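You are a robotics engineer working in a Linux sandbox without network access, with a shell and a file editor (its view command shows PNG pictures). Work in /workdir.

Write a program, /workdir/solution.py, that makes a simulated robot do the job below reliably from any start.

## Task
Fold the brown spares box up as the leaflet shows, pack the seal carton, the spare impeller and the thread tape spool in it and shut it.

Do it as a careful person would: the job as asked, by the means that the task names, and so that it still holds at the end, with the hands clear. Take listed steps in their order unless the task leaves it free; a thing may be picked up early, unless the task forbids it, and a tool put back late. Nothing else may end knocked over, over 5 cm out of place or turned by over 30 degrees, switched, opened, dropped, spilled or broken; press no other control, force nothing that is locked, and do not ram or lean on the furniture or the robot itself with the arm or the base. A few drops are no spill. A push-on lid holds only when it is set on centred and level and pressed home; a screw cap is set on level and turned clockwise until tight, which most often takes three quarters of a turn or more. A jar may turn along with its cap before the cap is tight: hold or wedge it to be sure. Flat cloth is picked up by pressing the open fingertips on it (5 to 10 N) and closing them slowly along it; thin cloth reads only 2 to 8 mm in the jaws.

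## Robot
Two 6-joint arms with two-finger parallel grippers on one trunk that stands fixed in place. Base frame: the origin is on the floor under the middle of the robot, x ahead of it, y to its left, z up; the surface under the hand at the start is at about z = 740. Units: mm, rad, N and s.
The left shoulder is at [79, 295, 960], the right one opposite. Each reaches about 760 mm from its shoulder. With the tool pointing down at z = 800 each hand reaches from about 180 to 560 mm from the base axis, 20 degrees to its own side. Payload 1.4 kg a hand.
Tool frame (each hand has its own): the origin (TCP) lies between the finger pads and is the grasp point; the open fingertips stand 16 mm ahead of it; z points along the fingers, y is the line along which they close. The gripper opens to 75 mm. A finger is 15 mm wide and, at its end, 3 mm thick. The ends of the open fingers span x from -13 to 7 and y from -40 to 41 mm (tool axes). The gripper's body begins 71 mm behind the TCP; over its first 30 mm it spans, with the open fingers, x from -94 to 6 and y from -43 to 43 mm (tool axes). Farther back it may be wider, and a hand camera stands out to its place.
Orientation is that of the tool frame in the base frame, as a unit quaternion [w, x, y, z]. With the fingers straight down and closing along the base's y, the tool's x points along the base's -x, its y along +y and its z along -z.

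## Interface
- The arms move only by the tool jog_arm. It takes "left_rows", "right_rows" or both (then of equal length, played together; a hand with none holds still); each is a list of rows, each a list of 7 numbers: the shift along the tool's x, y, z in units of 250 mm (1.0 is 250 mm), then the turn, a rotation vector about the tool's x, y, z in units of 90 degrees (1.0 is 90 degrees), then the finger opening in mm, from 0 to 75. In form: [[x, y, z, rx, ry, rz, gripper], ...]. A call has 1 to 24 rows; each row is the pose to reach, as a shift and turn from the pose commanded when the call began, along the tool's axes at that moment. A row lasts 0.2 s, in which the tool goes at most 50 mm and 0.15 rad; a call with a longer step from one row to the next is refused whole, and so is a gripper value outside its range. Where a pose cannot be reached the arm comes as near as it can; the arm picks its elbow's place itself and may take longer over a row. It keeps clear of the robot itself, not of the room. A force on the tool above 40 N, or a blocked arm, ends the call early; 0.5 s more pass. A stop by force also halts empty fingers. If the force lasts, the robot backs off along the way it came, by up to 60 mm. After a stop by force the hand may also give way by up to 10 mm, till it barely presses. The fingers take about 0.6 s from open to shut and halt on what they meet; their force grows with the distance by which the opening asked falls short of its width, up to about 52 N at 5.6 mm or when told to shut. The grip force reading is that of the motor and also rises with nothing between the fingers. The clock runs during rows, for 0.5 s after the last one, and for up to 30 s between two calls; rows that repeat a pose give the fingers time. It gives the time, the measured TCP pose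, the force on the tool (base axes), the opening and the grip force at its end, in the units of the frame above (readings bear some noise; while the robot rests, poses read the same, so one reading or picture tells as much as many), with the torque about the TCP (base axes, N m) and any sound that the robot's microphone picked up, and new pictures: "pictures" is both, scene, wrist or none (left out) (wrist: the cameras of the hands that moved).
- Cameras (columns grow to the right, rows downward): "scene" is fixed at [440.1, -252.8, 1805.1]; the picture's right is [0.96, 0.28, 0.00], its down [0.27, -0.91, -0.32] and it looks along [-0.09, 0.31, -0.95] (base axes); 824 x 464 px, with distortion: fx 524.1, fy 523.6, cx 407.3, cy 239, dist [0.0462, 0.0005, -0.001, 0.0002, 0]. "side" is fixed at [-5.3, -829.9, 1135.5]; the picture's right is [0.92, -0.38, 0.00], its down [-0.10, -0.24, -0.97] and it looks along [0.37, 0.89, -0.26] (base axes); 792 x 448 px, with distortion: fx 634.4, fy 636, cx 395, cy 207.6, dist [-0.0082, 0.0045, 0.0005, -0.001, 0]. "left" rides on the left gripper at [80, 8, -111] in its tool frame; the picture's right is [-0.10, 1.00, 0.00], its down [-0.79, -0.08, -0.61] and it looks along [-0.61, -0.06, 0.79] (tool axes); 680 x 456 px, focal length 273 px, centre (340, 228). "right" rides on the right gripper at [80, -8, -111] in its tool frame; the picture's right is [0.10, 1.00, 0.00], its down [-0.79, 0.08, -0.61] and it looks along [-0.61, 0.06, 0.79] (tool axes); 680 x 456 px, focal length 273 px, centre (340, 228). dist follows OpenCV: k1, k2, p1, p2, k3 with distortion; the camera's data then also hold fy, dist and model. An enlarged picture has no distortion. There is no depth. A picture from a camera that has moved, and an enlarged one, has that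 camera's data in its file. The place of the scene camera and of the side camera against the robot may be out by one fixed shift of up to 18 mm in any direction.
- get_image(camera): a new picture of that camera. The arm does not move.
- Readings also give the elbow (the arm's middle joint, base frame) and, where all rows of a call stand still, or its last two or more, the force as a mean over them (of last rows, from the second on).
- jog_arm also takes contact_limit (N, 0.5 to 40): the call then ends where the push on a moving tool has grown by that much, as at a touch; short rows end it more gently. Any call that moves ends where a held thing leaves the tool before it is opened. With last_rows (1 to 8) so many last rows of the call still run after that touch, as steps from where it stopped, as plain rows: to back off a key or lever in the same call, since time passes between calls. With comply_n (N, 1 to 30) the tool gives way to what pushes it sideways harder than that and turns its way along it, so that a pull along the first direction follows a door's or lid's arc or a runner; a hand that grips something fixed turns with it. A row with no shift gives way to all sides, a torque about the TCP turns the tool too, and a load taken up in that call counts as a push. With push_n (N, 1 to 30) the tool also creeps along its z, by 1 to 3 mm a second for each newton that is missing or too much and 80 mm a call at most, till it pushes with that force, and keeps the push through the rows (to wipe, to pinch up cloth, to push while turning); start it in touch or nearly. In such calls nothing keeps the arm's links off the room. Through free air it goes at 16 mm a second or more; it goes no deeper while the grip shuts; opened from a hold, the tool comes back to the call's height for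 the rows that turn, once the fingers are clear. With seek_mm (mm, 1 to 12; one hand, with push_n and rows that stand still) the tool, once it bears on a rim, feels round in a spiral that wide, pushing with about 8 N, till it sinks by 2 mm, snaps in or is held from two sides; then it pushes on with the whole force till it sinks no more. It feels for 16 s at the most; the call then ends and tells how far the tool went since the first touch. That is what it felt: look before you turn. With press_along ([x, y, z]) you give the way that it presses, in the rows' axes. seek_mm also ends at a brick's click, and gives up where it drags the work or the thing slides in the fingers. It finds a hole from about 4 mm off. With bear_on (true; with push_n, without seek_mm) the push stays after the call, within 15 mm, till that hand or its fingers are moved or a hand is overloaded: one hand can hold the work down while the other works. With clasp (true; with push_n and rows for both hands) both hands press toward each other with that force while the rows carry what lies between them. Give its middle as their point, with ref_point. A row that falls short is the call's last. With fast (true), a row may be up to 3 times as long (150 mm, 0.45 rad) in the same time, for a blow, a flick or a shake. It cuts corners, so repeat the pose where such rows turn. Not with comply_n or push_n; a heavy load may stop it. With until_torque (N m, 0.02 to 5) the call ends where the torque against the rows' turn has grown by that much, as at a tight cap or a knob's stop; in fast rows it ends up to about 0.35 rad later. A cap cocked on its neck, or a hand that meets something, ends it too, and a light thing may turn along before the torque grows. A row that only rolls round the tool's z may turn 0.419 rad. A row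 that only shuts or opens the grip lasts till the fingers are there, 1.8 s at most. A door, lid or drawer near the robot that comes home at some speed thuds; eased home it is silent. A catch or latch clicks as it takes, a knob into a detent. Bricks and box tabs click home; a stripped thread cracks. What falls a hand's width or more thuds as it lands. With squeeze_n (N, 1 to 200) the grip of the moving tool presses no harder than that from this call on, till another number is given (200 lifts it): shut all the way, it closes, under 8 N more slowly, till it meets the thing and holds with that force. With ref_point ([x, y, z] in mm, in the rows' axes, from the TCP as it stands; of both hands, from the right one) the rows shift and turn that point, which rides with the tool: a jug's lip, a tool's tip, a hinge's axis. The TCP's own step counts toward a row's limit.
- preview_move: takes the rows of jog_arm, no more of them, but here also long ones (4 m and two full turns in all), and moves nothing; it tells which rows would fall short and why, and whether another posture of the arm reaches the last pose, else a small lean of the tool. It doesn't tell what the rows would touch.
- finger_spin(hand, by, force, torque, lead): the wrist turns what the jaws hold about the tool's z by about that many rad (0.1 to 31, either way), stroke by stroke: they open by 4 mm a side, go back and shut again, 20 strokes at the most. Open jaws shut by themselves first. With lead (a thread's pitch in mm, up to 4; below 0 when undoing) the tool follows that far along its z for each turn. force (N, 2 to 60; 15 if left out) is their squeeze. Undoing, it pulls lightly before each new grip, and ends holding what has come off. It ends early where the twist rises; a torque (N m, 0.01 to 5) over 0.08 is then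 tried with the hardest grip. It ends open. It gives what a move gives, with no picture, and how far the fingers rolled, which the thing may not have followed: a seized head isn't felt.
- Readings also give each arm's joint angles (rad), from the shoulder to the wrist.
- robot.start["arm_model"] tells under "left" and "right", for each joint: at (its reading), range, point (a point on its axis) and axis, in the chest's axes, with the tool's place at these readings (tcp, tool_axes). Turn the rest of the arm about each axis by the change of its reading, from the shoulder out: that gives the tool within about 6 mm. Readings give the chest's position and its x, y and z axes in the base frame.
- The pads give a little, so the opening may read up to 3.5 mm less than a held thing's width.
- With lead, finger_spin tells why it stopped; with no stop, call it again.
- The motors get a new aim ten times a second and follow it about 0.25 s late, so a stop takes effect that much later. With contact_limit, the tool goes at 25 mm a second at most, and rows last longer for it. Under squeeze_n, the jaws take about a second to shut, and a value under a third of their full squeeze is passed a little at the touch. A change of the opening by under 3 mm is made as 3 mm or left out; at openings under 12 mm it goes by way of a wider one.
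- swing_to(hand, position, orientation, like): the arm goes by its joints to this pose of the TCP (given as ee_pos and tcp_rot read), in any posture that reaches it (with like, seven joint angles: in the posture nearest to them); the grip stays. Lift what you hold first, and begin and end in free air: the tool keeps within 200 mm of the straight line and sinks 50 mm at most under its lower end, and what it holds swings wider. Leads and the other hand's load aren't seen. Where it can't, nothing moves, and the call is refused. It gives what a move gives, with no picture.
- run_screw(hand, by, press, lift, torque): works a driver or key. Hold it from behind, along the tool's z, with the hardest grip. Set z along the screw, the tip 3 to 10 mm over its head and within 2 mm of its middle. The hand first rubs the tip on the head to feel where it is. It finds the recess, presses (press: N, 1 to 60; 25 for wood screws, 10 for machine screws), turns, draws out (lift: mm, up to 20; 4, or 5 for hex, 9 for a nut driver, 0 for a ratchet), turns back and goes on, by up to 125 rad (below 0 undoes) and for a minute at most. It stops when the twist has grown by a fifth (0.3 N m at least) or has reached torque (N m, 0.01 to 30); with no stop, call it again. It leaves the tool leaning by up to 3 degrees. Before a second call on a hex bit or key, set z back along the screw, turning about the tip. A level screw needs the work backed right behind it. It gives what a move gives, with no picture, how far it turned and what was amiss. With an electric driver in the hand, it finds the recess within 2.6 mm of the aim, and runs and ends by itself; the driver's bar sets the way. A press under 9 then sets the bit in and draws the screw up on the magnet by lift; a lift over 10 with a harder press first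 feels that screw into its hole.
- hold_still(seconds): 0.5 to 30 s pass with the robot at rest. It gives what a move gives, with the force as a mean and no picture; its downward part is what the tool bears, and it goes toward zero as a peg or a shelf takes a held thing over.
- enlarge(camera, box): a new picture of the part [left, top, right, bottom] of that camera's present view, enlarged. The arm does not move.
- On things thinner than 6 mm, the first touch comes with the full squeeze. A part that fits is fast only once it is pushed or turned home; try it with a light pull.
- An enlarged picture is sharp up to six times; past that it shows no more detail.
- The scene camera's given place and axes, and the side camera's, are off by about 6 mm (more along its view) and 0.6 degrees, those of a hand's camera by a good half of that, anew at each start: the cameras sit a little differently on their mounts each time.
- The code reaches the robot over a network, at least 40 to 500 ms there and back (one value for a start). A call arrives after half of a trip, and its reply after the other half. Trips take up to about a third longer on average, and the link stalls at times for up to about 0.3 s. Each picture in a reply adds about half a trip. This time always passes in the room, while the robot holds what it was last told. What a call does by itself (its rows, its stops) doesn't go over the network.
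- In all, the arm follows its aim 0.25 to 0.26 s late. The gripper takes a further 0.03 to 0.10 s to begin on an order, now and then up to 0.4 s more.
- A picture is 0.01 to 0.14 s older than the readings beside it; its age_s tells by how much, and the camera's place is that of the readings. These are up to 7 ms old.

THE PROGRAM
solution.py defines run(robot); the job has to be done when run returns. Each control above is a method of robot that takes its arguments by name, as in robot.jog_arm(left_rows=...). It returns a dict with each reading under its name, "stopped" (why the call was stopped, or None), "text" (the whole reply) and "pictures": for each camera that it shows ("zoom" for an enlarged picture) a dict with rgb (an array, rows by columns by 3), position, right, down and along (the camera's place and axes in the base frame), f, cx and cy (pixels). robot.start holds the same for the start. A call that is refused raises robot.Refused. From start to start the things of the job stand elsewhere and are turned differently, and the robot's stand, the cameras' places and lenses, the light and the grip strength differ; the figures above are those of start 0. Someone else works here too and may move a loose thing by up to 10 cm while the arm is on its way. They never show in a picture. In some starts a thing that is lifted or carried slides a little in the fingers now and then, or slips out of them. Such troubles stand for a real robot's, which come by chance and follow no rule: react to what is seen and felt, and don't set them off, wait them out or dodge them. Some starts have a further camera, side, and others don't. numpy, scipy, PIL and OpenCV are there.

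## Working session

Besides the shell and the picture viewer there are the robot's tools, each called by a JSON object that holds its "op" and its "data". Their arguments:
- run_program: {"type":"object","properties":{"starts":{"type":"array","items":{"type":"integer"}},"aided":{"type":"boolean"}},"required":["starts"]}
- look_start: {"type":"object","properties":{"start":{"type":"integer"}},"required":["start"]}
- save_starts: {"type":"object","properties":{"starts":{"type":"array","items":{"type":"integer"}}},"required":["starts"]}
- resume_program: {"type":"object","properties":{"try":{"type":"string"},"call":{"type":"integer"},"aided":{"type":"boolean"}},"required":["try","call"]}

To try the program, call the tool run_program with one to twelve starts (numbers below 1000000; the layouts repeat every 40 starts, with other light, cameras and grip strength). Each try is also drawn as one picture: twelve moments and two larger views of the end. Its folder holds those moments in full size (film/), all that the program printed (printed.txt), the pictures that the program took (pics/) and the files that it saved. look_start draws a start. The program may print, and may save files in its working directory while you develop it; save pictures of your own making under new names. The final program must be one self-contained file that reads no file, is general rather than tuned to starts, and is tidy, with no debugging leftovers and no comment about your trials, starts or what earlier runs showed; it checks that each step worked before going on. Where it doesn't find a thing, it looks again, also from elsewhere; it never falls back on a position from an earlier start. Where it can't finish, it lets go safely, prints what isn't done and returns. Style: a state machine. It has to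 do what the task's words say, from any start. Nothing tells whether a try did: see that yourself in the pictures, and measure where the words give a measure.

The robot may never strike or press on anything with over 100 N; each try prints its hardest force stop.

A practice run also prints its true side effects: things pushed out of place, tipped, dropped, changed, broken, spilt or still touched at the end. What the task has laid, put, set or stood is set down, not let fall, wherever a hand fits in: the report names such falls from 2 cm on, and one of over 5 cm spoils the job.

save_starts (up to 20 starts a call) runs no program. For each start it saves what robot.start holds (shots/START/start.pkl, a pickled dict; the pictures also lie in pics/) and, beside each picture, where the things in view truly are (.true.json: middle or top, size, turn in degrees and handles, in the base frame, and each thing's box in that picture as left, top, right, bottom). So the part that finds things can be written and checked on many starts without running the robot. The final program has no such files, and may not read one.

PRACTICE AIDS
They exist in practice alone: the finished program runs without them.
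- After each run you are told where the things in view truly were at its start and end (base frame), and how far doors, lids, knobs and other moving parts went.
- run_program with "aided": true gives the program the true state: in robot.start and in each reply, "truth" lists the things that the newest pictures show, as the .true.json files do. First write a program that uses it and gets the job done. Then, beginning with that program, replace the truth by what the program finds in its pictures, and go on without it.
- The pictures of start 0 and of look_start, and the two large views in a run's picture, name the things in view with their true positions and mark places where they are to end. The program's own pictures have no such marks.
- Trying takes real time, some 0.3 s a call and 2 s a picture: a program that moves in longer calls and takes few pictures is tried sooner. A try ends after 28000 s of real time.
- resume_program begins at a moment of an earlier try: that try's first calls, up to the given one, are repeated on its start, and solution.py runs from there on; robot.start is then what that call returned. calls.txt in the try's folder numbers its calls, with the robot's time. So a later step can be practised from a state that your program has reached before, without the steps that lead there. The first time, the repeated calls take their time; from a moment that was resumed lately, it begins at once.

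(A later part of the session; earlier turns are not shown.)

{"op": "run_program", "data": {"starts": [273,274,275,276,277,278,279,285,292,289,297,270], "aided": true}}

```text
start 273: the program ran to its end; ended at 1456 s after 759 calls; force stops 0; side effects: none; picture: runs/114_start273/film.png
truly, at the start (base frame, mm): brown spares box middle [479.0, 44.0, 741.0], turned 12.0 degrees; seal carton middle [344.0, -324.0, 752.0], turned -89.0 degrees; brown spares box inside top [478.0, 45.0, 743.0], turned 12.0 degrees; spare impeller middle [305.0, -170.0, 751.0], turned -68.0 degrees; thread tape spool middle [520.0, -201.0, 749.0], turned 76.0 degrees; brown spares box left back ear middle [348.0, 110.0, 741.0], turned to 0.0 degrees (shut 90.0, open 0.0); brown spares box left side middle [367.0, 19.0, 741.0], turned to -0.0 degrees (shut 90.0, open 0.0); brown spares box left front ear middle [387.0, -71.0, 741.0], turned to -0.0 degrees (shut 90.0, open 0.0); brown spares box left lid wing middle [339.0, 204.0, 741.0], turned to 0.0 degrees (shut 90.0, open 0.0); brown spares box back wall middle [459.0, 136.0, 741.0], turned to -0.0 degrees (shut 90.0, open 0.0); brown spares box lid middle [440.0, 223.0, 741.0], turned to -0.0 degrees (shut 90.0, open 0.0); brown spares box front wall middle [499.0, -48.0, 741.0], turned to -0.0 degrees (shut 90.0, open 0.0); brown spares box wall top middle [505.0, -79.0, 741.0], turned to -0.0 degrees (shut 90.0, open 0.0); brown spares box inner wall middle [512.0, -108.0, 741.0], turned to -0.0 degrees (shut 90.0, open 0.0); brown spares box lid flap middle [422.0, 305.0, 741.0], turned to -0.0 degrees (shut 90.0, open 0.0); brown spares box right back ear middle [570.0, 158.0, 741.0], turned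 to 0.0 degrees (shut 90.0, open 0.0)
truly, at the end (base frame, mm): brown spares box back wall middle [406.0, 80.0, 769.0], turned to 87.8 degrees (shut 90.0, open 0.0)
truly, parts that move: brown spares box left back ear turns from 90 (shut) to 0 (open) degrees: 0 at the start, -23.1 to 147.3 on the way, 89.5 at the end; brown spares box left side turns from 90 (shut) to 0 (open) degrees: -0 at the start, -0 to 146.2 on the way, 89.6 at the end; brown spares box left front ear turns from 90 (shut) to 0 (open) degrees: -0 at the start, -22.9 to 147.7 on the way, 89.6 at the end; brown spares box left lid wing turns from 90 (shut) to 0 (open) degrees: 0 at the start, 0 to 148.1 on the way, 88.1 at the end; brown spares box back wall turns from 90 (shut) to 0 (open) degrees: -0 at the start, -0.8 to 90.4 on the way, 87.8 at the end; brown spares box lid turns from 90 (shut) to 0 (open) degrees: -0 at the start, -2.9 to 93.8 on the way, 93.8 at the end; brown spares box front wall turns from 90 (shut) to 0 (open) degrees: -0 at the start, -1.8 to 90.4 on the way, 89.6 at the end; brown spares box wall top turns from 90 (shut) to 0 (open) degrees: -0 at the start, -1.8 to 98 on the way, 80.6 at the end
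The box is folded, packed and shut.

start 274: the program ran to its end; ended at 1746 s after 796 calls; force stops 0; side effects: none; picture: runs/114_start274/film.png
truly, at the start (base frame, mm): brown spares box middle [499.0, 177.0, 741.0], turned -167.0 degrees; seal carton middle [339.0, -192.0, 752.0], turned -75.0 degrees; brown spares box inside top [500.0, 175.0, 743.0], turned -167.0 degrees; spare impeller middle [602.0, -216.0, 751.0], turned -63.0 degrees; thread tape spool middle [447.0, -262.0, 749.0], turned -169.0 degrees; brown spares box right back ear middle [408.0, 61.0, 741.0], turned to 0.0 degrees (shut 90.0, open 0.0); brown spares box right side middle [388.0, 151.0, 741.0], turned to -0.0 degrees (shut 90.0, open 0.0); brown spares box right lid wing middle [440.0, -28.0, 741.0], turned to 0.0 degrees (shut 90.0, open 0.0); brown spares box right front ear middle [368.0, 242.0, 741.0], turned to -0.0 degrees (shut 90.0, open 0.0); brown spares box back wall middle [520.0, 85.0, 741.0], turned to -0.0 degrees (shut 90.0, open 0.0); brown spares box lid middle [540.0, -2.0, 741.0], turned to -0.0 degrees (shut 90.0, open 0.0); brown spares box lid flap middle [558.0, -84.0, 741.0], turned to -0.0 degrees (shut 90.0, open 0.0); brown spares box front wall middle [478.0, 269.0, 741.0], turned to -0.0 degrees (shut 90.0, open 0.0); brown spares box wall top middle [472.0, 299.0, 741.0], turned to -0.0 degrees (shut 90.0, open 0.0); brown spares box inner wall middle [465.0, 328.0, 741.0], turned to -0.0 degrees (shut 90.0, open 0.0); brown spares box left back ear middle [631.0, 111.0, 741.0], turned to 0.0 degrees (shut 90.0, open 0.0)
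truly, at the end (base frame, mm): 
truly, parts that move: brown spares box right back ear turns from 90 (shut) to 0 (open) degrees: 0 at the start, -27.5 to 147.7 on the way, 90 at the end; brown spares box right side turns from 90 (shut) to 0 (open) degrees: -0 at the start, -0 to 147.6 on the way, 88.7 at the end; brown spares box right lid wing turns from 90 (shut) to 0 (open) degrees: 0 at the start, 0 to 148.1 on the way, 88.2 at the end; brown spares box right front ear turns from 90 (shut) to 0 (open) degrees: -0 at the start, -27.2 to 147.7 on the way, 89.6 at the end; brown spares box back wall turns from 90 (shut) to 0 (open) degrees: -0 at the start, -1.2 to 90.4 on the way, 87.8 at the end; brown spares box lid turns from 90 (shut) to 0 (open) degrees: -0 at the start, -2.4 to 94.7 on the way, 94.7 at the end; brown spares box lid flap turns from 90 (shut) to 0 (open) degrees: -0 at the start, -0 to 121.1 on the way, 85.1 at the end; brown spares box front wall turns from 90 (shut) to 0 (open) degrees: -0 at the start, -0.5 to 90.5 on the way, 89.6 at the end
The box is folded, packed and shut.

start 275: the program ran to its end; ended at 1709 s after 798 calls; force stops 0; side effects: none; picture: runs/114_start275/film.png
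truly, at the start (base frame, mm): brown spares box middle [484.0, 274.0, 741.0], turned 49.0 degrees; seal carton middle [416.0, -35.0, 752.0], turned -28.0 degrees; brown spares box inside top [483.0, 275.0, 743.0], turned 49.0 degrees; spare impeller middle [607.0, -60.0, 751.0], turned -7.0 degrees; thread tape spool middle [617.0, 40.0, 749.0], turned 120.0 degrees; brown spares box left back ear middle [339.0, 250.0, 741.0], turned to 0.0 degrees (shut 90.0, open 0.0); brown spares box left lid wing middle [277.0, 320.0, 741.0], turned to 0.0 degrees (shut 90.0, open 0.0); brown spares box back wall middle [413.0, 336.0, 741.0], turned to -0.0 degrees (shut 90.0, open 0.0); brown spares box lid middle [346.0, 395.0, 741.0], turned to -0.0 degrees (shut 90.0, open 0.0); brown spares box left side middle [409.0, 188.0, 741.0], turned to -0.0 degrees (shut 90.0, open 0.0); brown spares box lid flap middle [283.0, 451.0, 741.0], turned to -0.0 degrees (shut 90.0, open 0.0); brown spares box right back ear middle [490.0, 421.0, 741.0], turned to 0.0 degrees (shut 90.0, open 0.0); brown spares box right lid wing middle [412.0, 474.0, 741.0], turned to 0.0 degrees (shut 90.0, open 0.0); brown spares box left front ear middle [478.0, 127.0, 741.0], turned to -0.0 degrees (shut 90.0, open 0.0); brown spares box front wall middle [555.0, 212.0, 741.0], turned to -0.0 degrees (shut 90.0, open 0.0); brown spares box right side middle [559.0, 360.0, 741.0], turned to -0.0 degrees (shut 90.0, open 0.0)
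truly, at the end (base frame, mm): brown spares box middle [430.0, -233.0, 741.0], turned 157.0 degrees; seal carton middle [480.0, -244.0, 755.0], turned 67.0 degrees; spare impeller middle [424.0, -254.0, 754.0], turned -16.0 degrees; brown spares box right back ear middle [352.0, -269.0, 769.0], turned to 89.5 degrees (shut 90.0, open 0.0); brown spares box back wall middle [403.0, -295.0, 769.0], turned to 87.8 degrees (shut 90.0, open 0.0); brown spares box left back ear middle [457.0, -314.0, 769.0], turned to 89.5 degrees (shut 90.0, open 0.0); brown spares box lid middle [427.0, -240.0, 794.0], turned to 94.7 degrees (shut 90.0, open 0.0); brown spares box right lid wing middle [352.0, -205.0, 773.0], turned to 88.2 degrees (shut 90.0, open 0.0); brown spares box right side middle [350.0, -199.0, 769.0], turned to 89.7 degrees (shut 90.0, open 0.0); brown spares box left lid wing middle [504.0, -270.0, 773.0], turned to 88.8 degrees (shut 90.0, open 0.0); brown spares box left side middle [509.0, -267.0, 769.0], turned to 89.7 degrees (shut 90.0, open 0.0); brown spares box wall top middle [455.0, -175.0, 797.0], turned to 79.8 degrees (shut 90.0, open 0.0); brown spares box lid flap middle [452.0, -183.0, 768.0], turned to 85.1 degrees (shut 90.0, open 0.0); brown spares box inner wall middle [453.0, -178.0, 771.0], turned to 99.3 degrees (shut 90.0, open 0.0); brown spares box right front ear middle [402.0, -152.0, 769.0], turned to 89.6 degrees (shut 90.0, open 0.0); brown spares box front wall middle [456.0, -172.0, 769.0], turned to 89.6 degrees (shut 90.0, open 0.0)
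truly, parts that move: brown spares box left back ear turns from 90 (shut) to 0 (open) degrees: 0 at the start, -24 to 148.2 on the way, 89.5 at the end; brown spares box left lid wing turns from 90 (shut) to 0 (open) degrees: 0 at the start, 0 to 149.2 on the way, 88.8 at the end; brown spares box back wall turns from 90 (shut) to 0 (open) degrees: -0 at the start, -0.9 to 90.5 on the way, 87.8 at the end; brown spares box lid turns from 90 (shut) to 0 (open) degrees: -0 at the start, -2.7 to 94.7 on the way, 94.7 at the end; brown spares box left side turns from 90 (shut) to 0 (open) degrees: -0 at the start, -0 to 146.6 on the way, 89.7 at the end; brown spares box lid flap turns from 90 (shut) to 0 (open) degrees: -0 at the start, -0 to 121.5 on the way, 85.1 at the end; brown spares box right back ear turns from 90 (shut) to 0 (open) degrees: 0 at the start, -23.5 to 147.3 on the way, 89.5 at the end; brown spares box right lid wing turns from 90 (shut) to 0 (open) degrees: 0 at the start, 0 to 150.3 on the way, 88.2 at the end
While packing the parts: the spare impeller is not between the fingers.
The box is folded, packed and shut.

start 276: the program ran to its end; ended at 1762 s after 939 calls; force stops 1, the hardest at 40 N; side effects: none; picture: runs/114_start276/film.png
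truly, at the start (base frame, mm): brown spares box middle [487.0, 154.0, 741.0], turned 36.0 degrees; seal carton middle [619.0, -72.0, 752.0], turned 78.0 degrees; brown spares box inside top [486.0, 156.0, 743.0], turned 36.0 degrees; spare impeller middle [430.0, -107.0, 751.0], turned -66.0 degrees; thread tape spool middle [615.0, -207.0, 749.0], turned 60.0 degrees; brown spares box left back ear middle [340.0, 161.0, 741.0], turned to 0.0 degrees (shut 90.0, open 0.0); brown spares box left lid wing middle [294.0, 244.0, 741.0], turned to 0.0 degrees (shut 90.0, open 0.0); brown spares box back wall middle [431.0, 230.0, 741.0], turned to -0.0 degrees (shut 90.0, open 0.0); brown spares box left side middle [395.0, 87.0, 741.0], turned to 0.0 degrees (shut 90.0, open 0.0); brown spares box lid middle [379.0, 302.0, 741.0], turned to -0.0 degrees (shut 90.0, open 0.0); brown spares box left front ear middle [450.0, 12.0, 741.0], turned to -0.0 degrees (shut 90.0, open 0.0); brown spares box lid flap middle [329.0, 370.0, 741.0], turned to 0.0 degrees (shut 90.0, open 0.0); brown spares box right back ear middle [524.0, 296.0, 741.0], turned to 0.0 degrees (shut 90.0, open 0.0); brown spares box front wall middle [543.0, 78.0, 741.0], turned to -0.0 degrees (shut 90.0, open 0.0); brown spares box right lid wing middle [459.0, 365.0, 741.0], turned to 0.0 degrees (shut 90.0, open 0.0); brown spares box right side middle [579.0, 222.0, 741.0], turned to -0.0 degrees (shut 90.0, open 0.0)
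truly, at the end (base frame, mm): brown spares box back wall middle [444.0, 249.0, 769.0], turned to 87.8 degrees (shut 90.0, open 0.0); brown spares box left lid wing middle [385.0, 164.0, 773.0], turned to 88.4 degrees (shut 90.0, open 0.0); brown spares box lid middle [463.0, 191.0, 794.0], turned to 94.6 degrees (shut 90.0, open 0.0); brown spares box left side middle [382.0, 158.0, 769.0], turned to 89.7 degrees (shut 90.0, open 0.0); brown spares box right side middle [547.0, 211.0, 769.0], turned to 89.7 degrees (shut 90.0, open 0.0); brown spares box wall top middle [484.0, 124.0, 797.0], turned to 79.4 degrees (shut 90.0, open 0.0); brown spares box lid flap middle [482.0, 132.0, 768.0], turned to 85.2 degrees (shut 90.0, open 0.0); brown spares box inner wall middle [483.0, 128.0, 771.0], turned to 99.7 degrees (shut 90.0, open 0.0); brown spares box front wall middle [485.0, 121.0, 769.0], turned to 89.6 degrees (shut 90.0, open 0.0)
truly, parts that move: brown spares box left back ear turns from 90 (shut) to 0 (open) degrees: 0 at the start, -22.2 to 148 on the way, 89.5 at the end; brown spares box left lid wing turns from 90 (shut) to 0 (open) degrees: 0 at the start, 0 to 148.5 on the way, 88.4 at the end; brown spares box back wall turns from 90 (shut) to 0 (open) degrees: -0 at the start, -1.5 to 90.4 on the way, 87.8 at the end; brown spares box left side turns from 90 (shut) to 0 (open) degrees: 0 at the start, 0 to 145.8 on the way, 89.7 at the end; brown spares box lid turns from 90 (shut) to 0 (open) degrees: -0 at the start, -4 to 94.6 on the way, 94.6 at the end; brown spares box left front ear turns from 90 (shut) to 0 (open) degrees: -0 at the start, -21.9 to 147.9 on the way, 89.6 at the end; brown spares box lid flap turns from 90 (shut) to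 0 (open) degrees: 0 at the start, 0 to 121 on the way, 85.2 at the end; brown spares box right back ear turns from 90 (shut) to 0 (open) degrees: 0 at the start, -24.9 to 147.7 on the way, 89.5 at the end
While packing the parts: the left hand cannot reach [ 426. -101.  798.].
While packing the parts: a move was stopped: stopped in row 6 (left hand): the force on the tool passed its li
While packing the parts: the left hand cannot reach [ 425. -102.  798.].
The box is folded, packed and shut.

start 277: the program ran to its end; ended at 2518 s after 1085 calls; force stops 0; side effects: none; picture: runs/114_start277/film.png
truly, at the start (base frame, mm): brown spares box middle [450.0, 50.0, 741.0], turned 27.0 degrees; seal carton middle [604.0, -244.0, 752.0], turned 80.0 degrees; brown spares box inside top [449.0, 51.0, 743.0], turned 27.0 degrees; spare impeller middle [487.0, -196.0, 751.0], turned -57.0 degrees; thread tape spool middle [328.0, -241.0, 749.0], turned -134.0 degrees; brown spares box left back ear middle [306.0, 80.0, 741.0], turned to 0.0 degrees (shut 90.0, open 0.0); brown spares box left side middle [348.0, -2.0, 741.0], turned to -0.0 degrees (shut 90.0, open 0.0); brown spares box left lid wing middle [274.0, 168.0, 741.0], turned to 0.0 degrees (shut 90.0, open 0.0); brown spares box left front ear middle [391.0, -85.0, 741.0], turned to -0.0 degrees (shut 90.0, open 0.0); brown spares box back wall middle [407.0, 134.0, 741.0], turned to -0.0 degrees (shut 90.0, open 0.0); brown spares box lid middle [366.0, 213.0, 741.0], turned to -0.0 degrees (shut 90.0, open 0.0); brown spares box inner wall middle [521.0, -88.0, 741.0], turned to -0.0 degrees (shut 90.0, open 0.0); brown spares box wall top middle [507.0, -61.0, 741.0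], turned to -0.0 degrees (shut 90.0, open 0.0); brown spares box front wall middle [493.0, -34.0, 741.0], turned to -0.0 degrees (shut 90.0, open 0.0); brown spares box lid flap middle [327.0, 288.0, 741.0], turned to -0.0 degrees (shut 90.0, open 0.0); brown spares box right back ear middle [509.0, 184.0, 741.0], turned to 0.0 degrees (shut 90.0, open 0.0)
truly, at the end (base frame, mm): brown spares box middle [410.0, 27.0, 741.0], turned -163.0 degrees; seal carton middle [454.0, 51.0, 755.0], turned -74.0 degrees; brown spares box inside top [410.0, 26.0, 743.0], turned -163.0 degrees; spare impeller middle [420.0, 4.0, 754.0], turned 139.0 degrees; thread tape spool middle [364.0, 31.0, 752.0], turned 3.0 degrees; brown spares box wall top middle [391.0, 88.0, 797.0], turned to 76.9 degrees (shut 90.0, open 0.0); brown spares box front wall middle [390.0, 91.0, 769.0], turned to 89.6 degrees (shut 90.0, open 0.0); brown spares box inner wall middle [393.0, 84.0, 771.0], turned to 102.1 degrees (shut 90.0, open 0.0)
truly, parts that move: brown spares box left back ear turns from 90 (shut) to 0 (open) degrees: 0 at the start, -22 to 147.9 on the way, 90 at the end; brown spares box left side turns from 90 (shut) to 0 (open) degrees: -0 at the start, -0 to 145.8 on the way, 89.8 at the end; brown spares box left lid wing turns from 90 (shut) to 0 (open) degrees: 0 at the start, 0 to 149 on the way, 88.7 at the end; brown spares box left front ear turns from 90 (shut) to 0 (open) degrees: -0 at the start, -21.7 to 147.9 on the way, 89.6 at the end; brown spares box back wall turns from 90 (shut) to 0 (open) degrees: -0 at the start, -3.4 to 90.5 on the way, 88.3 at the end; brown spares box lid turns from 90 (shut) to 0 (open) degrees: -0 at the start, -2.8 to 94.8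 on the way, 94.8 at the end; brown spares box inner wall turns from 90 (shut) to 0 (open) degrees: -0 at the start, -0.3 to 107.7 on the way, 102.1 at the end; brown spares box wall top turns from 90 (shut) to 0 (open) degrees: -0 at the start, -2.8 to 112.8 on the way, 76.9 at the end
While packing the parts: something keeps the hand from coming down into the box.
The box is folded, packed and shut.

start 278: the program ran to its end; ended at 1812 s after 936 calls; force stops 0; side effects: none; picture: runs/114_start278/film.png
truly, at the start (base frame, mm): brown spares box middle [458.0, 189.0, 741.0], turned 173.0 degrees; seal carton middle [455.0, -198.0, 752.0], turned -165.0 degrees; brown spares box inside top [458.0, 187.0, 743.0], turned 173.0 degrees; spare impeller middle [343.0, -190.0, 751.0], turned -73.0 degrees; thread tape spool middle [672.0, -174.0, 749.0], turned 162.0 degrees; brown spares box right side middle [345.0, 203.0, 741.0], turned to -0.0 degrees (shut 90.0, open 0.0); brown spares box right back ear middle [333.0, 112.0, 741.0], turned to 0.0 degrees (shut 90.0, open 0.0); brown spares box right front ear middle [357.0, 295.0, 741.0], turned to -0.0 degrees (shut 90.0, open 0.0); brown spares box back wall middle [446.0, 95.0, 741.0], turned to -0.0 degrees (shut 90.0, open 0.0); brown spares box lid flap middle [424.0, -76.0, 741.0], turned to -0.0 degrees (shut 90.0, open 0.0); brown spares box front wall middle [470.0, 283.0, 741.0], turned to -0.0 degrees (shut 90.0, open 0.0); brown spares box wall top middle [474.0, 313.0, 741.0], turned to -0.0 degrees (shut 90.0, open 0.0); brown spares box right lid wing middle [333.0, 17.0, 741.0], turned to 0.0 degrees (shut 90.0, open 0.0); brown spares box lid middle [435.0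, 7.0, 741.0], turned to -0.0 degrees (shut 90.0, open 0.0); brown spares box inner wall middle [478.0, 343.0, 741.0], turned to -0.0 degrees (shut 90.0, open 0.0); brown spares box left side middle [571.0, 175.0, 741.0], turned to -0.0 degrees (shut 90.0, open 0.0)
truly, at the end (base frame, mm): brown spares box middle [372.0, 37.0, 741.0], turned -155.0 degrees; seal carton middle [414.0, 69.0, 755.0], turned -65.0 degrees; brown spares box inside top [373.0, 35.0, 743.0], turned -155.0 degrees; spare impeller middle [390.0, 14.0, 754.0], turned 115.0 degrees; thread tape spool middle [330.0, 32.0, 752.0], turned 124.0 degrees; brown spares box wall top middle [346.0, 94.0, 797.0], turned to 81.5 degrees (shut 90.0, open 0.0); brown spares box front wall middle [344.0, 97.0, 769.0], turned to 89.5 degrees (shut 90.0, open 0.0); brown spares box inner wall middle [347.0, 91.0, 770.0], turned to 97.6 degrees (shut 90.0, open 0.0); brown spares box lid flap middle [349.0, 87.0, 767.0], turned to 85.5 degrees (shut 90.0, open 0.0)
truly, parts that move: brown spares box right side turns from 90 (shut) to 0 (open) degrees: -0 at the start, -0 to 146.2 on the way, 89.7 at the end; brown spares box right back ear turns from 90 (shut) to 0 (open) degrees: 0 at the start, -23 to 147.4 on the way, 89.5 at the end; brown spares box right front ear turns from 90 (shut) to 0 (open) degrees: -0 at the start, -22.8 to 147.9 on the way, 89.6 at the end; brown spares box back wall turns from 90 (shut) to 0 (open) degrees: -0 at the start, -3.5 to 90.4 on the way, 88.7 at the end; brown spares box lid flap turns from 90 (shut) to 0 (open) degrees: -0 at the start, -0 to 121.3 on the way, 85.5 at the end; brown spares box front wall turns from 90 (shut) to 0 (open) degrees: -0 at the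 start, -0.7 to 90.5 on the way, 89.5 at the end; brown spares box wall top turns from 90 (shut) to 0 (open) degrees: -0 at the start, -1.4 to 97.7 on the way, 81.5 at the end; brown spares box right lid wing turns from 90 (shut) to 0 (open) degrees: 0 at the start, 0 to 148 on the way, 88.1 at the end
The box is folded, packed and shut.

start 279: the program ran to its end; ended at 1760 s after 873 calls; force stops 0; side effects: none; picture: runs/114_start279/film.png
truly, at the start (base frame, mm): brown spares box middle [456.0, 173.0, 741.0], turned 8.0 degrees; seal carton middle [354.0, -123.0, 752.0], turned 108.0 degrees; brown spares box inside top [456.0, 175.0, 743.0], turned 8.0 degrees; spare impeller middle [515.0, -71.0, 751.0], turned 11.0 degrees; thread tape spool middle [687.0, -180.0, 749.0], turned 145.0 degrees; brown spares box left side middle [343.0, 157.0, 741.0], turned to -0.0 degrees (shut 90.0, open 0.0); brown spares box left front ear middle [356.0, 65.0, 741.0], turned to -0.0 degrees (shut 90.0, open 0.0); brown spares box left back ear middle [330.0, 248.0, 741.0], turned to 0.0 degrees (shut 90.0, open 0.0); brown spares box front wall middle [469.0, 80.0, 741.0], turned to -0.0 degrees (shut 90.0, open 0.0); brown spares box back wall middle [442.0, 266.0, 741.0], turned to -0.0 degrees (shut 90.0, open 0.0); brown spares box wall top middle [474.0, 49.0, 741.0], turned to -0.0 degrees (shut 90.0, open 0.0); brown spares box left lid wing middle [328.0, 343.0, 741.0], turned to 0.0 degrees (shut 90.0, open 0.0); brown spares box inner wall middle [478.0, 19.0, 741.0], turned to -0.0 degrees (shut 90.0, open 0.0); brown spares box lid middle [429.0, 354.0, 741.0], turned to -0.0 degrees (shut 90.0, open 0.0); brown spares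 box right side middle [569.0, 190.0, 741.0], turned to -0.0 degrees (shut 90.0, open 0.0); brown spares box right front ear middle [582.0, 98.0, 741.0], turned to -0.0 degrees (shut 90.0, open 0.0)
truly, at the end (base frame, mm): brown spares box inside top [455.0, 262.0, 743.0], turned 10.0 degrees; brown spares box back wall middle [444.0, 327.0, 769.0], turned to 87.9 degrees (shut 90.0, open 0.0); brown spares box left lid wing middle [374.0, 252.0, 773.0], turned to 89.3 degrees (shut 90.0, open 0.0); brown spares box left side middle [370.0, 246.0, 769.0], turned to 89.8 degrees (shut 90.0, open 0.0); brown spares box lid middle [454.0, 268.0, 793.0], turned to 95.2 degrees (shut 90.0, open 0.0); brown spares box wall top middle [466.0, 198.0, 797.0], turned to 81.3 degrees (shut 90.0, open 0.0); brown spares box lid flap middle [465.0, 206.0, 767.0], turned to 84.6 degrees (shut 90.0, open 0.0); brown spares box inner wall middle [466.0, 202.0, 770.0], turned to 97.9 degrees (shut 90.0, open 0.0); brown spares box front wall middle [467.0, 195.0, 769.0], turned to 89.6 degrees (shut 90.0, open 0.0); brown spares box right side middle [541.0, 275.0, 769.0], turned to 89.8 degrees (shut 90.0, open 0.0)
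truly, parts that move: brown spares box left side turns from 90 (shut) to 0 (open) degrees: -0 at the start, -0 to 145.8 on the way, 89.8 at the end; brown spares box left front ear turns from 90 (shut) to 0 (open) degrees: -0 at the start, -21.8 to 148.7 on the way, 89.6 at the end; brown spares box left back ear turns from 90 (shut) to 0 (open) degrees: 0 at the start, -22.1 to 147.8 on the way, 89.5 at the end; brown spares box front wall turns from 90 (shut) to 0 (open) degrees: -0 at the start, -3 to 90.6 on the way, 89.6 at the end; brown spares box back wall turns from 90 (shut) to 0 (open) degrees: -0 at the start, -1.7 to 90.4 on the way, 87.9 at the end; brown spares box wall top turns from 90 (shut) to 0 (open) degrees: -0 at the start, -1.2 to 97.4 on the way, 81.3 at the end; brown spares box left lid wing turns from 90 (shut) to 0 (open) degrees: 0 at the start, 0 to 150.1 on the way, 89.3 at the end; brown spares box inner wall turns from 90 (shut) to 0 (open) degrees: -0 at the start, -0 to 100.8 on the way, 97.9 at the end
While standing the sides up: the left hand cannot reach [310. 154. 783.].
While standing the sides up: the left hand cannot reach [310. 156. 781.].
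The box is folded, packed and shut.

start 285: the program ran to its end; ended at 1757 s after 785 calls; force stops 0; side effects: none; picture: runs/114_start285/film.png
truly, at the start (base frame, mm): brown spares box middle [397.0, -76.0, 741.0], turned -30.0 degrees; seal carton middle [563.0, -234.0, 752.0], turned -163.0 degrees; brown spares box inside top [398.0, -75.0, 743.0], turned -30.0 degrees; spare impeller middle [564.0, -323.0, 751.0], turned 50.0 degrees; thread tape spool middle [379.0, -316.0, 749.0], turned -14.0 degrees; brown spares box left side middle [298.0, -19.0, 741.0], turned to -0.0 degrees (shut 90.0, open 0.0); brown spares box left front ear middle [252.0, -99.0, 741.0], turned to -0.0 degrees (shut 90.0, open 0.0); brown spares box left back ear middle [345.0, 61.0, 741.0], turned to 0.0 degrees (shut 90.0, open 0.0); brown spares box front wall middle [350.0, -158.0, 741.0], turned to -0.0 degrees (shut 90.0, open 0.0); brown spares box inner wall middle [320.0, -211.0, 741.0], turned to -0.0 degrees (shut 90.0, open 0.0); brown spares box back wall middle [444.0, 6.0, 741.0], turned to -0.0 degrees (shut 90.0, open 0.0); brown spares box wall top middle [335.0, -184.0, 741.0], turned to -0.0 degrees (shut 90.0, open 0.0); brown spares box left lid wing middle [402.0, 136.0, 741.0], turned to 0.0 degrees (shut 90.0, open 0.0); brown spares box right front ear middle [450.0, -213.0, 741.0], turned to -0.0 degrees (shut 90.0, open 0.0); brown spares box lid middle [489.0, 83.0, 741.0], turned to -0.0 degrees (shut 90.0, open 0.0); brown spares box right side middle [496.0, -133.0, 741.0], turned to -0.0 degrees (shut 90.0, open 0.0)
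truly, at the end (base frame, mm): 
truly, parts that move: brown spares box left side turns from 90 (shut) to 0 (open) degrees: -0 at the start, -0 to 145.5 on the way, 89.8 at the end; brown spares box left front ear turns from 90 (shut) to 0 (open) degrees: -0 at the start, -21 to 147.2 on the way, 89.6 at the end; brown spares box left back ear turns from 90 (shut) to 0 (open) degrees: 0 at the start, -21.2 to 147.6 on the way, 89.5 at the end; brown spares box front wall turns from 90 (shut) to 0 (open) degrees: -0 at the start, -0.4 to 90.5 on the way, 89.6 at the end; brown spares box inner wall turns from 90 (shut) to 0 (open) degrees: -0 at the start, -0.4 to 109.1 on the way, 98.4 at the end; brown spares box back wall turns from 90 (shut) to 0 (open) degrees: -0 at the start, -2 to 90.5 on the way, 87.8 at the end; brown spares box wall top turns from 90 (shut) to 0 (open) degrees: -0 at the start, -1.3 to 97.8 on the way, 80.7 at the end; brown spares box left lid wing turns from 90 (shut) to 0 (open) degrees: 0 at the start, 0 to 147.9 on the way, 88.2 at the end
The box is folded, packed and shut.

start 292: the program ran to its end; ended at 1561 s after 805 calls; force stops 0; side effects: none; picture: runs/114_start292/film.png
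truly, at the start (base frame, mm): brown spares box middle [494.0, 212.0, 741.0], turned -156.0 degrees; seal carton middle [372.0, -157.0, 752.0], turned -131.0 degrees; brown spares box inside top [495.0, 210.0, 743.0], turned -156.0 degrees; spare impeller middle [493.0, -242.0, 751.0], turned 109.0 degrees; thread tape spool middle [380.0, -46.0, 749.0], turned 3.0 degrees; brown spares box right front ear middle [353.0, 251.0, 741.0], turned to -0.0 degrees (shut 90.0, open 0.0); brown spares box right side middle [389.0, 166.0, 741.0], turned to -0.0 degrees (shut 90.0, open 0.0); brown spares box right back ear middle [427.0, 81.0, 741.0], turned to 0.0 degrees (shut 90.0, open 0.0); brown spares box front wall middle [456.0, 298.0, 741.0], turned to -0.0 degrees (shut 90.0, open 0.0); brown spares box wall top middle [444.0, 326.0, 741.0], turned to -0.0 degrees (shut 90.0, open 0.0); brown spares box inner wall middle [432.0, 354.0, 741.0], turned to -0.0 degrees (shut 90.0, open 0.0); brown spares box right lid wing middle [475.0, 0.0, 741.0], turned to 0.0 degrees (shut 90.0, open 0.0); brown spares box back wall middle [532.0, 125.0, 741.0], turned to -0.0 degrees (shut 90.0, open 0.0); brown spares box left front ear middle [562.0, 342.0, 741.0], turned to -0.0 degrees (shut 90.0, open 0.0); brown spares box left side middle [599.0, 257.0, 741.0], turned to -0.0 degrees (shut 90.0, open 0.0); brown spares box lid middle [567.0, 44.0, 741.0], turned to -0.0 degrees (shut 90.0, open 0.0)
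truly, at the end (base frame, mm): brown spares box middle [389.0, 84.0, 741.0], turned -152.0 degrees; seal carton middle [433.0, 118.0, 755.0], turned -61.0 degrees; brown spares box inside top [390.0, 83.0, 743.0], turned -152.0 degrees; spare impeller middle [408.0, 66.0, 754.0], turned -41.0 degrees; thread tape spool middle [347.0, 74.0, 752.0], turned 169.0 degrees; brown spares box wall top middle [359.0, 140.0, 797.0], turned to 81.6 degrees (shut 90.0, open 0.0); brown spares box front wall middle [357.0, 143.0, 769.0], turned to 89.5 degrees (shut 90.0, open 0.0); brown spares box inner wall middle [360.0, 137.0, 770.0], turned to 97.5 degrees (shut 90.0, open 0.0); brown spares box lid flap middle [363.0, 133.0, 770.0], turned to 85.9 degrees (shut 90.0, open 0.0)
truly, parts that move: brown spares box right front ear turns from 90 (shut) to 0 (open) degrees: -0 at the start, -24.4 to 148 on the way, 89.6 at the end; brown spares box right side turns from 90 (shut) to 0 (open) degrees: -0 at the start, -0 to 146.7 on the way, 89.7 at the end; brown spares box right back ear turns from 90 (shut) to 0 (open) degrees: 0 at the start, -24.7 to 147.8 on the way, 89.5 at the end; brown spares box front wall turns from 90 (shut) to 0 (open) degrees: -0 at the start, -0.6 to 90.4 on the way, 89.5 at the end; brown spares box wall top turns from 90 (shut) to 0 (open) degrees: -0 at the start, -0.9 to 97.6 on the way, 81.6 at the end; brown spares box inner wall turns from 90 (shut) to 0 (open) degrees: -0 at the start, -0.4 to 99.8 on the way, 97.5 at the end; brown spares box right lid wing turns from 90 (shut) to 0 (open) degrees: 0 at the start, 0 to 148.6 on the way, 88.3 at the end; brown spares box back wall turns from 90 (shut) to 0 (open) degrees: -0 at the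 start, -1.8 to 90.4 on the way, 87.8 at the end
The box is folded, packed and shut.

start 289: the program ran to its end; ended at 1720 s after 819 calls; force stops 0; side effects: none; picture: runs/114_start289/film.png
truly, at the start (base frame, mm): brown spares box middle [478.0, -11.0, 741.0], turned -10.0 degrees; seal carton middle [544.0, -282.0, 752.0], turned 18.0 degrees; brown spares box inside top [478.0, -9.0, 743.0], turned -10.0 degrees; spare impeller middle [428.0, -281.0, 751.0], turned -50.0 degrees; thread tape spool middle [641.0, -167.0, 749.0], turned -95.0 degrees; brown spares box left side middle [366.0, 10.0, 741.0], turned to -0.0 degrees (shut 90.0, open 0.0); brown spares box left back ear middle [382.0, 101.0, 741.0], turned to 0.0 degrees (shut 90.0, open 0.0); brown spares box inner wall middle [450.0, -164.0, 741.0], turned to -0.0 degrees (shut 90.0, open 0.0); brown spares box left front ear middle [349.0, -81.0, 741.0], turned to -0.0 degrees (shut 90.0, open 0.0); brown spares box wall top middle [456.0, -134.0, 741.0], turned to -0.0 degrees (shut 90.0, open 0.0); brown spares box front wall middle [461.0, -103.0, 741.0], turned to -0.0 degrees (shut 90.0, open 0.0); brown spares box left lid wing middle [410.0, 191.0, 741.0], turned to 0.0 degrees (shut 90.0, open 0.0); brown spares box back wall middle [495.0, 82.0, 741.0], turned to -0.0 degrees (shut 90.0, open 0.0); brown spares box right front ear middle [574.0, -122.0, 741.0], turned to -0.0 degrees (shut 90.0, open 0.0); brown spares box lid middle [511.0, 170.0, 741.0], turned to -0.0 degrees (shut 90.0, open 0.0); brown spares box lid flap middle [526.0, 253.0, 741.0], turned to -0.0 degrees (shut 90.0, open 0.0)
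truly, at the end (base frame, mm): brown spares box middle [407.0, 19.0, 741.0], turned -167.0 degrees; seal carton middle [457.0, 41.0, 755.0], turned -77.0 degrees; brown spares box inside top [407.0, 18.0, 743.0], turned -167.0 degrees; spare impeller middle [422.0, -8.0, 754.0], turned 146.0 degrees; thread tape spool middle [366.0, 23.0, 752.0], turned 174.0 degrees; brown spares box wall top middle [392.0, 81.0, 797.0], turned to 79.7 degrees (shut 90.0, open 0.0); brown spares box front wall middle [392.0, 84.0, 769.0], turned to 89.6 degrees (shut 90.0, open 0.0); brown spares box inner wall middle [393.0, 78.0, 771.0], turned to 99.4 degrees (shut 90.0, open 0.0)
truly, parts that move: brown spares box left side turns from 90 (shut) to 0 (open) degrees: -0 at the start, -0 to 146.6 on the way, 89.8 at the end; brown spares box left back ear turns from 90 (shut) to 0 (open) degrees: 0 at the start, -24.3 to 147.3 on the way, 90 at the end; brown spares box inner wall turns from 90 (shut) to 0 (open) degrees: -0 at the start, -0.2 to 109 on the way, 99.4 at the end; brown spares box left front ear turns from 90 (shut) to 0 (open) degrees: -0 at the start, -24 to 147.4 on the way, 89.6 at the end; brown spares box wall top turns from 90 (shut) to 0 (open) degrees: -0 at the start, -1.4 to 97.7 on the way, 79.7 at the end; brown spares box front wall turns from 90 (shut) to 0 (open) degrees: -0 at the start, -0.7 to 90.4 on the way, 89.6 at the end; brown spares box left lid wing turns from 90 (shut) to 0 (open) degrees: 0 at the start, 0 to 149.5 on the way, 89 at the end; brown spares box back wall turns from 90 (shut) to 0 (open) degrees: -0 at the start, -2 to 90.4 on the way, 87.8 at the end
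The box is folded, packed and shut.

start 297: the program ran to its end; ended at 1556 s after 807 calls; force stops 0; side effects: none; picture: runs/114_start297/film.png
truly, at the start (base frame, mm): brown spares box middle [501.0, 169.0, 741.0], turned 6.0 degrees; seal carton middle [492.0, -160.0, 752.0], turned -97.0 degrees; brown spares box inside top [501.0, 170.0, 743.0], turned 6.0 degrees; spare impeller middle [474.0, -79.0, 751.0], turned -96.0 degrees; thread tape spool middle [711.0, -24.0, 749.0], turned -173.0 degrees; brown spares box left side middle [388.0, 157.0, 741.0], turned to -0.0 degrees (shut 90.0, open 0.0); brown spares box left back ear middle [379.0, 250.0, 741.0], turned to 0.0 degrees (shut 90.0, open 0.0); brown spares box left front ear middle [397.0, 65.0, 741.0], turned to -0.0 degrees (shut 90.0, open 0.0); brown spares box back wall middle [492.0, 262.0, 741.0], turned to -0.0 degrees (shut 90.0, open 0.0); brown spares box front wall middle [511.0, 75.0, 741.0], turned to -0.0 degrees (shut 90.0, open 0.0); brown spares box left lid wing middle [381.0, 344.0, 741.0], turned to 0.0 degrees (shut 90.0, open 0.0); brown spares box wall top middle [514.0, 44.0, 741.0], turned to -0.0 degrees (shut 90.0, open 0.0); brown spares box inner wall middle [517.0, 14.0, 741.0], turned to -0.0 degrees (shut 90.0, open 0.0); brown spares box lid middle [483.0, 351.0, 741.0], turned to -0.0 degrees (shut 90.0, open 0.0); brown spares box right side middle [615.0, 180.0, 741.0], turned to -0.0 degrees (shut 90.0, open 0.0); brown spares box right back ear middle [606.0, 272.0, 741.0], turned to 0.0 degrees (shut 90.0, open 0.0)
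truly, at the end (base frame, mm): brown spares box middle [421.0, 3.0, 741.0], turned -13.0 degrees; brown spares box left back ear middle [380.0, 78.0, 769.0], turned to 89.5 degrees (shut 90.0, open 0.0)
truly, parts that move: brown spares box left side turns from 90 (shut) to 0 (open) degrees: -0 at the start, -0 to 145.8 on the way, 89.7 at the end; brown spares box left back ear turns from 90 (shut) to 0 (open) degrees: 0 at the start, -22 to 147.4 on the way, 89.5 at the end; brown spares box left front ear turns from 90 (shut) to 0 (open) degrees: -0 at the start, -21.8 to 147.7 on the way, 89.6 at the end; brown spares box back wall turns from 90 (shut) to 0 (open) degrees: -0 at the start, -3 to 90.5 on the way, 87.8 at the end; brown spares box front wall turns from 90 (shut) to 0 (open) degrees: -0 at the start, -1 to 90.5 on the way, 89.6 at the end; brown spares box left lid wing turns from 90 (shut) to 0 (open) degrees: 0 at the start, 0 to 148.7 on the way, 88.4 at the end; brown spares box wall top turns from 90 (shut) to 0 (open) degrees: -0 at the start, -1.3 to 97.3 on the way, 79.7 at the end; brown spares box inner wall turns from 90 (shut) to 0 (open) degrees: -0 at the start, -0.2 to 109 on the way, 99.5 at the end
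The box is folded, packed and shut.

start 270: the program ran to its end; ended at 1893 s after 807 calls; force stops 0; side effects: none; picture: runs/114_start270/film.png
truly, at the start (base frame, mm): brown spares box middle [515.0, 197.0, 741.0], turned -156.0 degrees; seal carton middle [398.0, -28.0, 752.0], turned 117.0 degrees; brown spares box inside top [516.0, 196.0, 743.0], turned -156.0 degrees; spare impeller middle [440.0, -151.0, 751.0], turned -142.0 degrees; thread tape spool middle [747.0, -69.0, 749.0], turned 166.0 degrees; brown spares box right side middle [411.0, 151.0, 741.0], turned to -0.0 degrees (shut 90.0, open 0.0); brown spares box right front ear middle [374.0, 236.0, 741.0], turned to -0.0 degrees (shut 90.0, open 0.0); brown spares box right back ear middle [449.0, 67.0, 741.0], turned to 0.0 degrees (shut 90.0, open 0.0); brown spares box front wall middle [477.0, 284.0, 741.0], turned to -0.0 degrees (shut 90.0, open 0.0); brown spares box wall top middle [465.0, 312.0, 741.0], turned to -0.0 degrees (shut 90.0, open 0.0); brown spares box right lid wing middle [497.0, -14.0, 741.0], turned to 0.0 degrees (shut 90.0, open 0.0); brown spares box inner wall middle [452.0, 340.0, 741.0], turned to -0.0 degrees (shut 90.0, open 0.0); brown spares box back wall middle [554.0, 111.0, 741.0], turned to -0.0 degrees (shut 90.0, open 0.0); brown spares box lid middle [590.0, 30.0, 741.0], turned to -0.0 degrees (shut 90.0, open 0.0); brown spares box left side middle [620.0, 244.0, 741.0], turned to -0.0 degrees (shut 90.0, open 0.0); brown spares box left front ear middle [582.0, 328.0, 741.0], turned to -0.0 degrees (shut 90.0, open 0.0)
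truly, at the end (base frame, mm): brown spares box middle [532.0, 131.0, 741.0], turned 88.0 degrees; seal carton middle [538.0, 79.0, 755.0], turned -2.0 degrees; brown spares box inside top [531.0, 131.0, 743.0], turned 88.0 degrees; spare impeller middle [514.0, 131.0, 754.0], turned 155.0 degrees; thread tape spool middle [656.0, -107.0, 749.0], turned 161.0 degrees; brown spares box right lid wing middle [388.0, 220.0, 831.0], turned to 89.1 degrees (shut 90.0, open 0.0); brown spares box lid flap middle [333.0, 140.0, 873.0], turned to 70.5 degrees (shut 90.0, open 0.0); brown spares box lid middle [374.0, 138.0, 813.0], turned to -0.3 degrees (shut 90.0, open 0.0); brown spares box right back ear middle [470.0, 192.0, 770.0], turned to 87.2 degrees (shut 90.0, open 0.0); brown spares box right side middle [536.0, 218.0, 769.0], turned to 88.7 degrees (shut 90.0, open 0.0); brown spares box back wall middle [444.0, 135.0, 759.0], turned to 38.2 degrees (shut 90.0, open 0.0); brown spares box left lid wing middle [381.0, 55.0, 831.0], turned to 89.1 degrees (shut 90.0, open 0.0)
truly, parts that move: brown spares box right side turns from 90 (shut) to 0 (open) degrees: -0 at the start, -0 to 147.5 on the way, 88.7 at the end; brown spares box right front ear turns from 90 (shut) to 0 (open) degrees: -0 at the start, -26.8 to 147.3 on the way, 89.6 at the end; brown spares box right back ear turns from 90 (shut) to 0 (open) degrees: 0 at the start, -27.2 to 148 on the way, 87.2 at the end; brown spares box front wall turns from 90 (shut) to 0 (open) degrees: -0 at the start, -0.5 to 90.6 on the way, 89.6 at the end; brown spares box wall top turns from 90 (shut) to 0 (open) degrees: -0 at the start, -1.1 to 97.5 on the way, 79.1 at the end; brown spares box right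 lid wing turns from 90 (shut) to 0 (open) degrees: 0 at the start, 0 to 149.3 on the way, 89.1 at the end; brown spares box inner wall turns from 90 (shut) to 0 (open) degrees: -0 at the start, -0 to 109.7 on the way, 100 at the end; brown spares box back wall turns from 90 (shut) to 0 (open) degrees: -0 at the start, -1.4 to 88.6 on the way, 38.2 at the end
Not done: packing the parts; shutting the lid
```

```bash
cd /workdir; sed -n '/== PACK/,$p' runs/114_start270/log.txt | cut -c1-250
```

```text
== PACK call 659 t=1578 box (522,135,88)
plan left ('spare impeller', 345, 24, array([-5,  9]), array([-5. , 19.5]), np.float64(8.6), np.float64(8.6)) None
  settle [-2.3  0.2  0.8] -> [1.4 0.3 0.7] 4 calls; trim [-1.4 -5.6  1.4 -3.4 -0.2  0. ]
  straddle [ 1.5 -0.9  0.6] True [ 1.5 -1.6 -0.7]
 picked spare impeller [ 439.9 -147.3] 135 24 true [441.0, -151.0, 751.0] yaw -142.0 tilt 0 inbox [-288.    73.5   11. ] {} [529, 131] 88.0 [-289.7   68.3    3.2] F[2.3 2.3 0.6] g50.6/16.2
  lower 45 [-0.4 -0.6  0.5]
  lower 28 [ 0.7 -0.1  0.4]
  lower 5 [0.5 0.7 3.7]
  settle [-1.6  2.  -1.2] -> [-1.1  0.4 -1.3] 1 calls; trim [ 2.6 -8.3 -3.4  4.9  0.   0. ]
 put spare impeller [-5.  19.5  0. ] true [513.0, 131.0, 757.0] yaw 156.0 tilt 2 inbox [-3.9 11.2 17. ] {} [529, 131] 88.0 [-9.3 19.6  8.1] F[-0.4  0.4 -0.1] g50.6/16.0
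 packed spare impeller [-2.  17.2  0. ] true [512.0, 131.0, 754.0] yaw 156.0 tilt 0 inbox [-4.  12.2 14. ] {} [529, 131] 88.0
== PACK call 700 t=1647 box (524,135,88)
plan left ('seal carton', 180, 0, array([-57,  -2]), array([-53., -12.]), np.float64(8.0), np.float64(7.1)) None
  straddle [0.3 0.4 1.3] True [ 0.2 -0.1  0. ]
 picked seal carton [394.6 -26.8] 0 0 true [399.0, -31.0, 752.0] yaw 116.0 tilt 0 inbox [-169.4  120.1   12. ] {} [529, 131] 88.0 [-166.1  122.8    2.3] F[2.  0.7 3. ] g54.6/16.6
  lower 45 [ 1.  -0.7  0.6]
  lower 28 [ 1.2 -0.3  0.3]
  lower 5 [ 1.1 -0.6  0.5]
  settle [-1.1  1.2  0.2] -> [-1.1  1.2  0.2] 0 calls; trim [0. 0. 0. 0. 0. 0.]
 put seal carton [-53. -12.   0.] true [541.0, 78.0, 756.0] yaw -2.0 tilt 1 inbox [-56.2 -19.1  16. ] {} [529, 131] 88.0 [-53.3 -14.2   2.3] F[-0.5 -1.3  1.4] g54.6/16.6
 packed seal carton [-49.1 -11.1  -0. ] true [538.0, 79.0, 755.0] yaw -2.0 tilt 0 inbox [-55.2 -15.9  15. ] {} [532, 131] 88.0
== PACK call 730 t=1705 box (524,135,88)
  settle [0.9 0.6 2.4] -> [ 0.9 -1.5 -0.1] 1 calls; trim [-1.1  0.   4.7 -1.7  0.   0. ]
 pulled thread tape spool 12 true [744.0, -70.0, 749.0] yaw 166.0 tilt 0 inbox [-196.8 -227.1    9. ] {} [532, 131] 88.0 [-234.8 -127.2   57.4] F[ 0.7 -1.7 -0.5] g75.0/0.0
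== PACK call 742 t=1740 box (524,135,88)
 pulled thread tape spool 8 true [744.0, -70.0, 749.0] yaw 166.0 tilt 0 inbox [-196.8 -227.1    9. ] {} [532, 131] 88.0 [-232.8 -125.2   57.5] F[ 0.4 -1.7  0. ] g75.0/0.0
== PACK call 751 t=1761 box (524,135,88)
 pulled thread tape spool 8 true [742.0, -71.0, 749.0] yaw 166.0 tilt 0 inbox [-197.9 -225.1    9. ] {} [532, 131] 88.0 [-234.4 -124.5   55.9] F[ 0.4 -1.7 -0.3] g75.0/0.2
== PACK call 760 t=1781 box (524,135,88)
 pulled thread tape spool 8 true [741.0, -71.0, 749.0] yaw 166.0 tilt 0 inbox [-197.9 -224.1    9. ] {} [532, 131] 88.0 [-235.4 -122.6   58.7] F[-0.1 -1.3 -0.2] g75.0/0.0
== PACK call 769 t=1802 box (524,135,88)
  settle [-0.6  0.4  1.7] -> [-0.6  0.4  1.7] 0 calls; trim [0. 0. 0. 0. 0. 0.]
 pulled thread tape spool 8 true [740.0, -72.0, 749.0] yaw 166.0 tilt 0 inbox [-199.  -223.1    9. ] {} [532, 131] 88.0 [-236.1 -121.2   58.2] F[ 0.2 -1.3 -0.4] g74.5/0.1
== PACK call 777 t=1820 box (524,135,88)
 pulled thread tape spool 8 true [739.0, -72.0, 749.0] yaw 166.0 tilt 0 inbox [-199.  -222.2    9. ] {} [532, 131] 88.0 [-236.4 -120.2   59. ] F[ 0.2 -1.  -0.6] g75.0/0.1
== PACK call 785 t=1839 box (524,135,88)
 pulled thread tape spool 8 true [739.0, -72.0, 749.0] yaw 166.0 tilt 0 inbox [-199.  -222.1    9. ] {} [532, 131] 88.0 [-235.5 -117.9   56.6] F[-0.  -2.2 -1. ] g74.5/0.1
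== PACK call 794 t=1859 box (524,135,88)
 pulled thread tape spool 8 true [656.0, -107.0, 749.0] yaw 161.0 tilt 0 inbox [-236.9 -140.5    9. ] {} [532, 131] 88.0 [-236.5 -118.6   55.7] F[ 0.1 -1.2 -1.3] g75.0/0.0
Not done: packing the parts; shutting the lid
```

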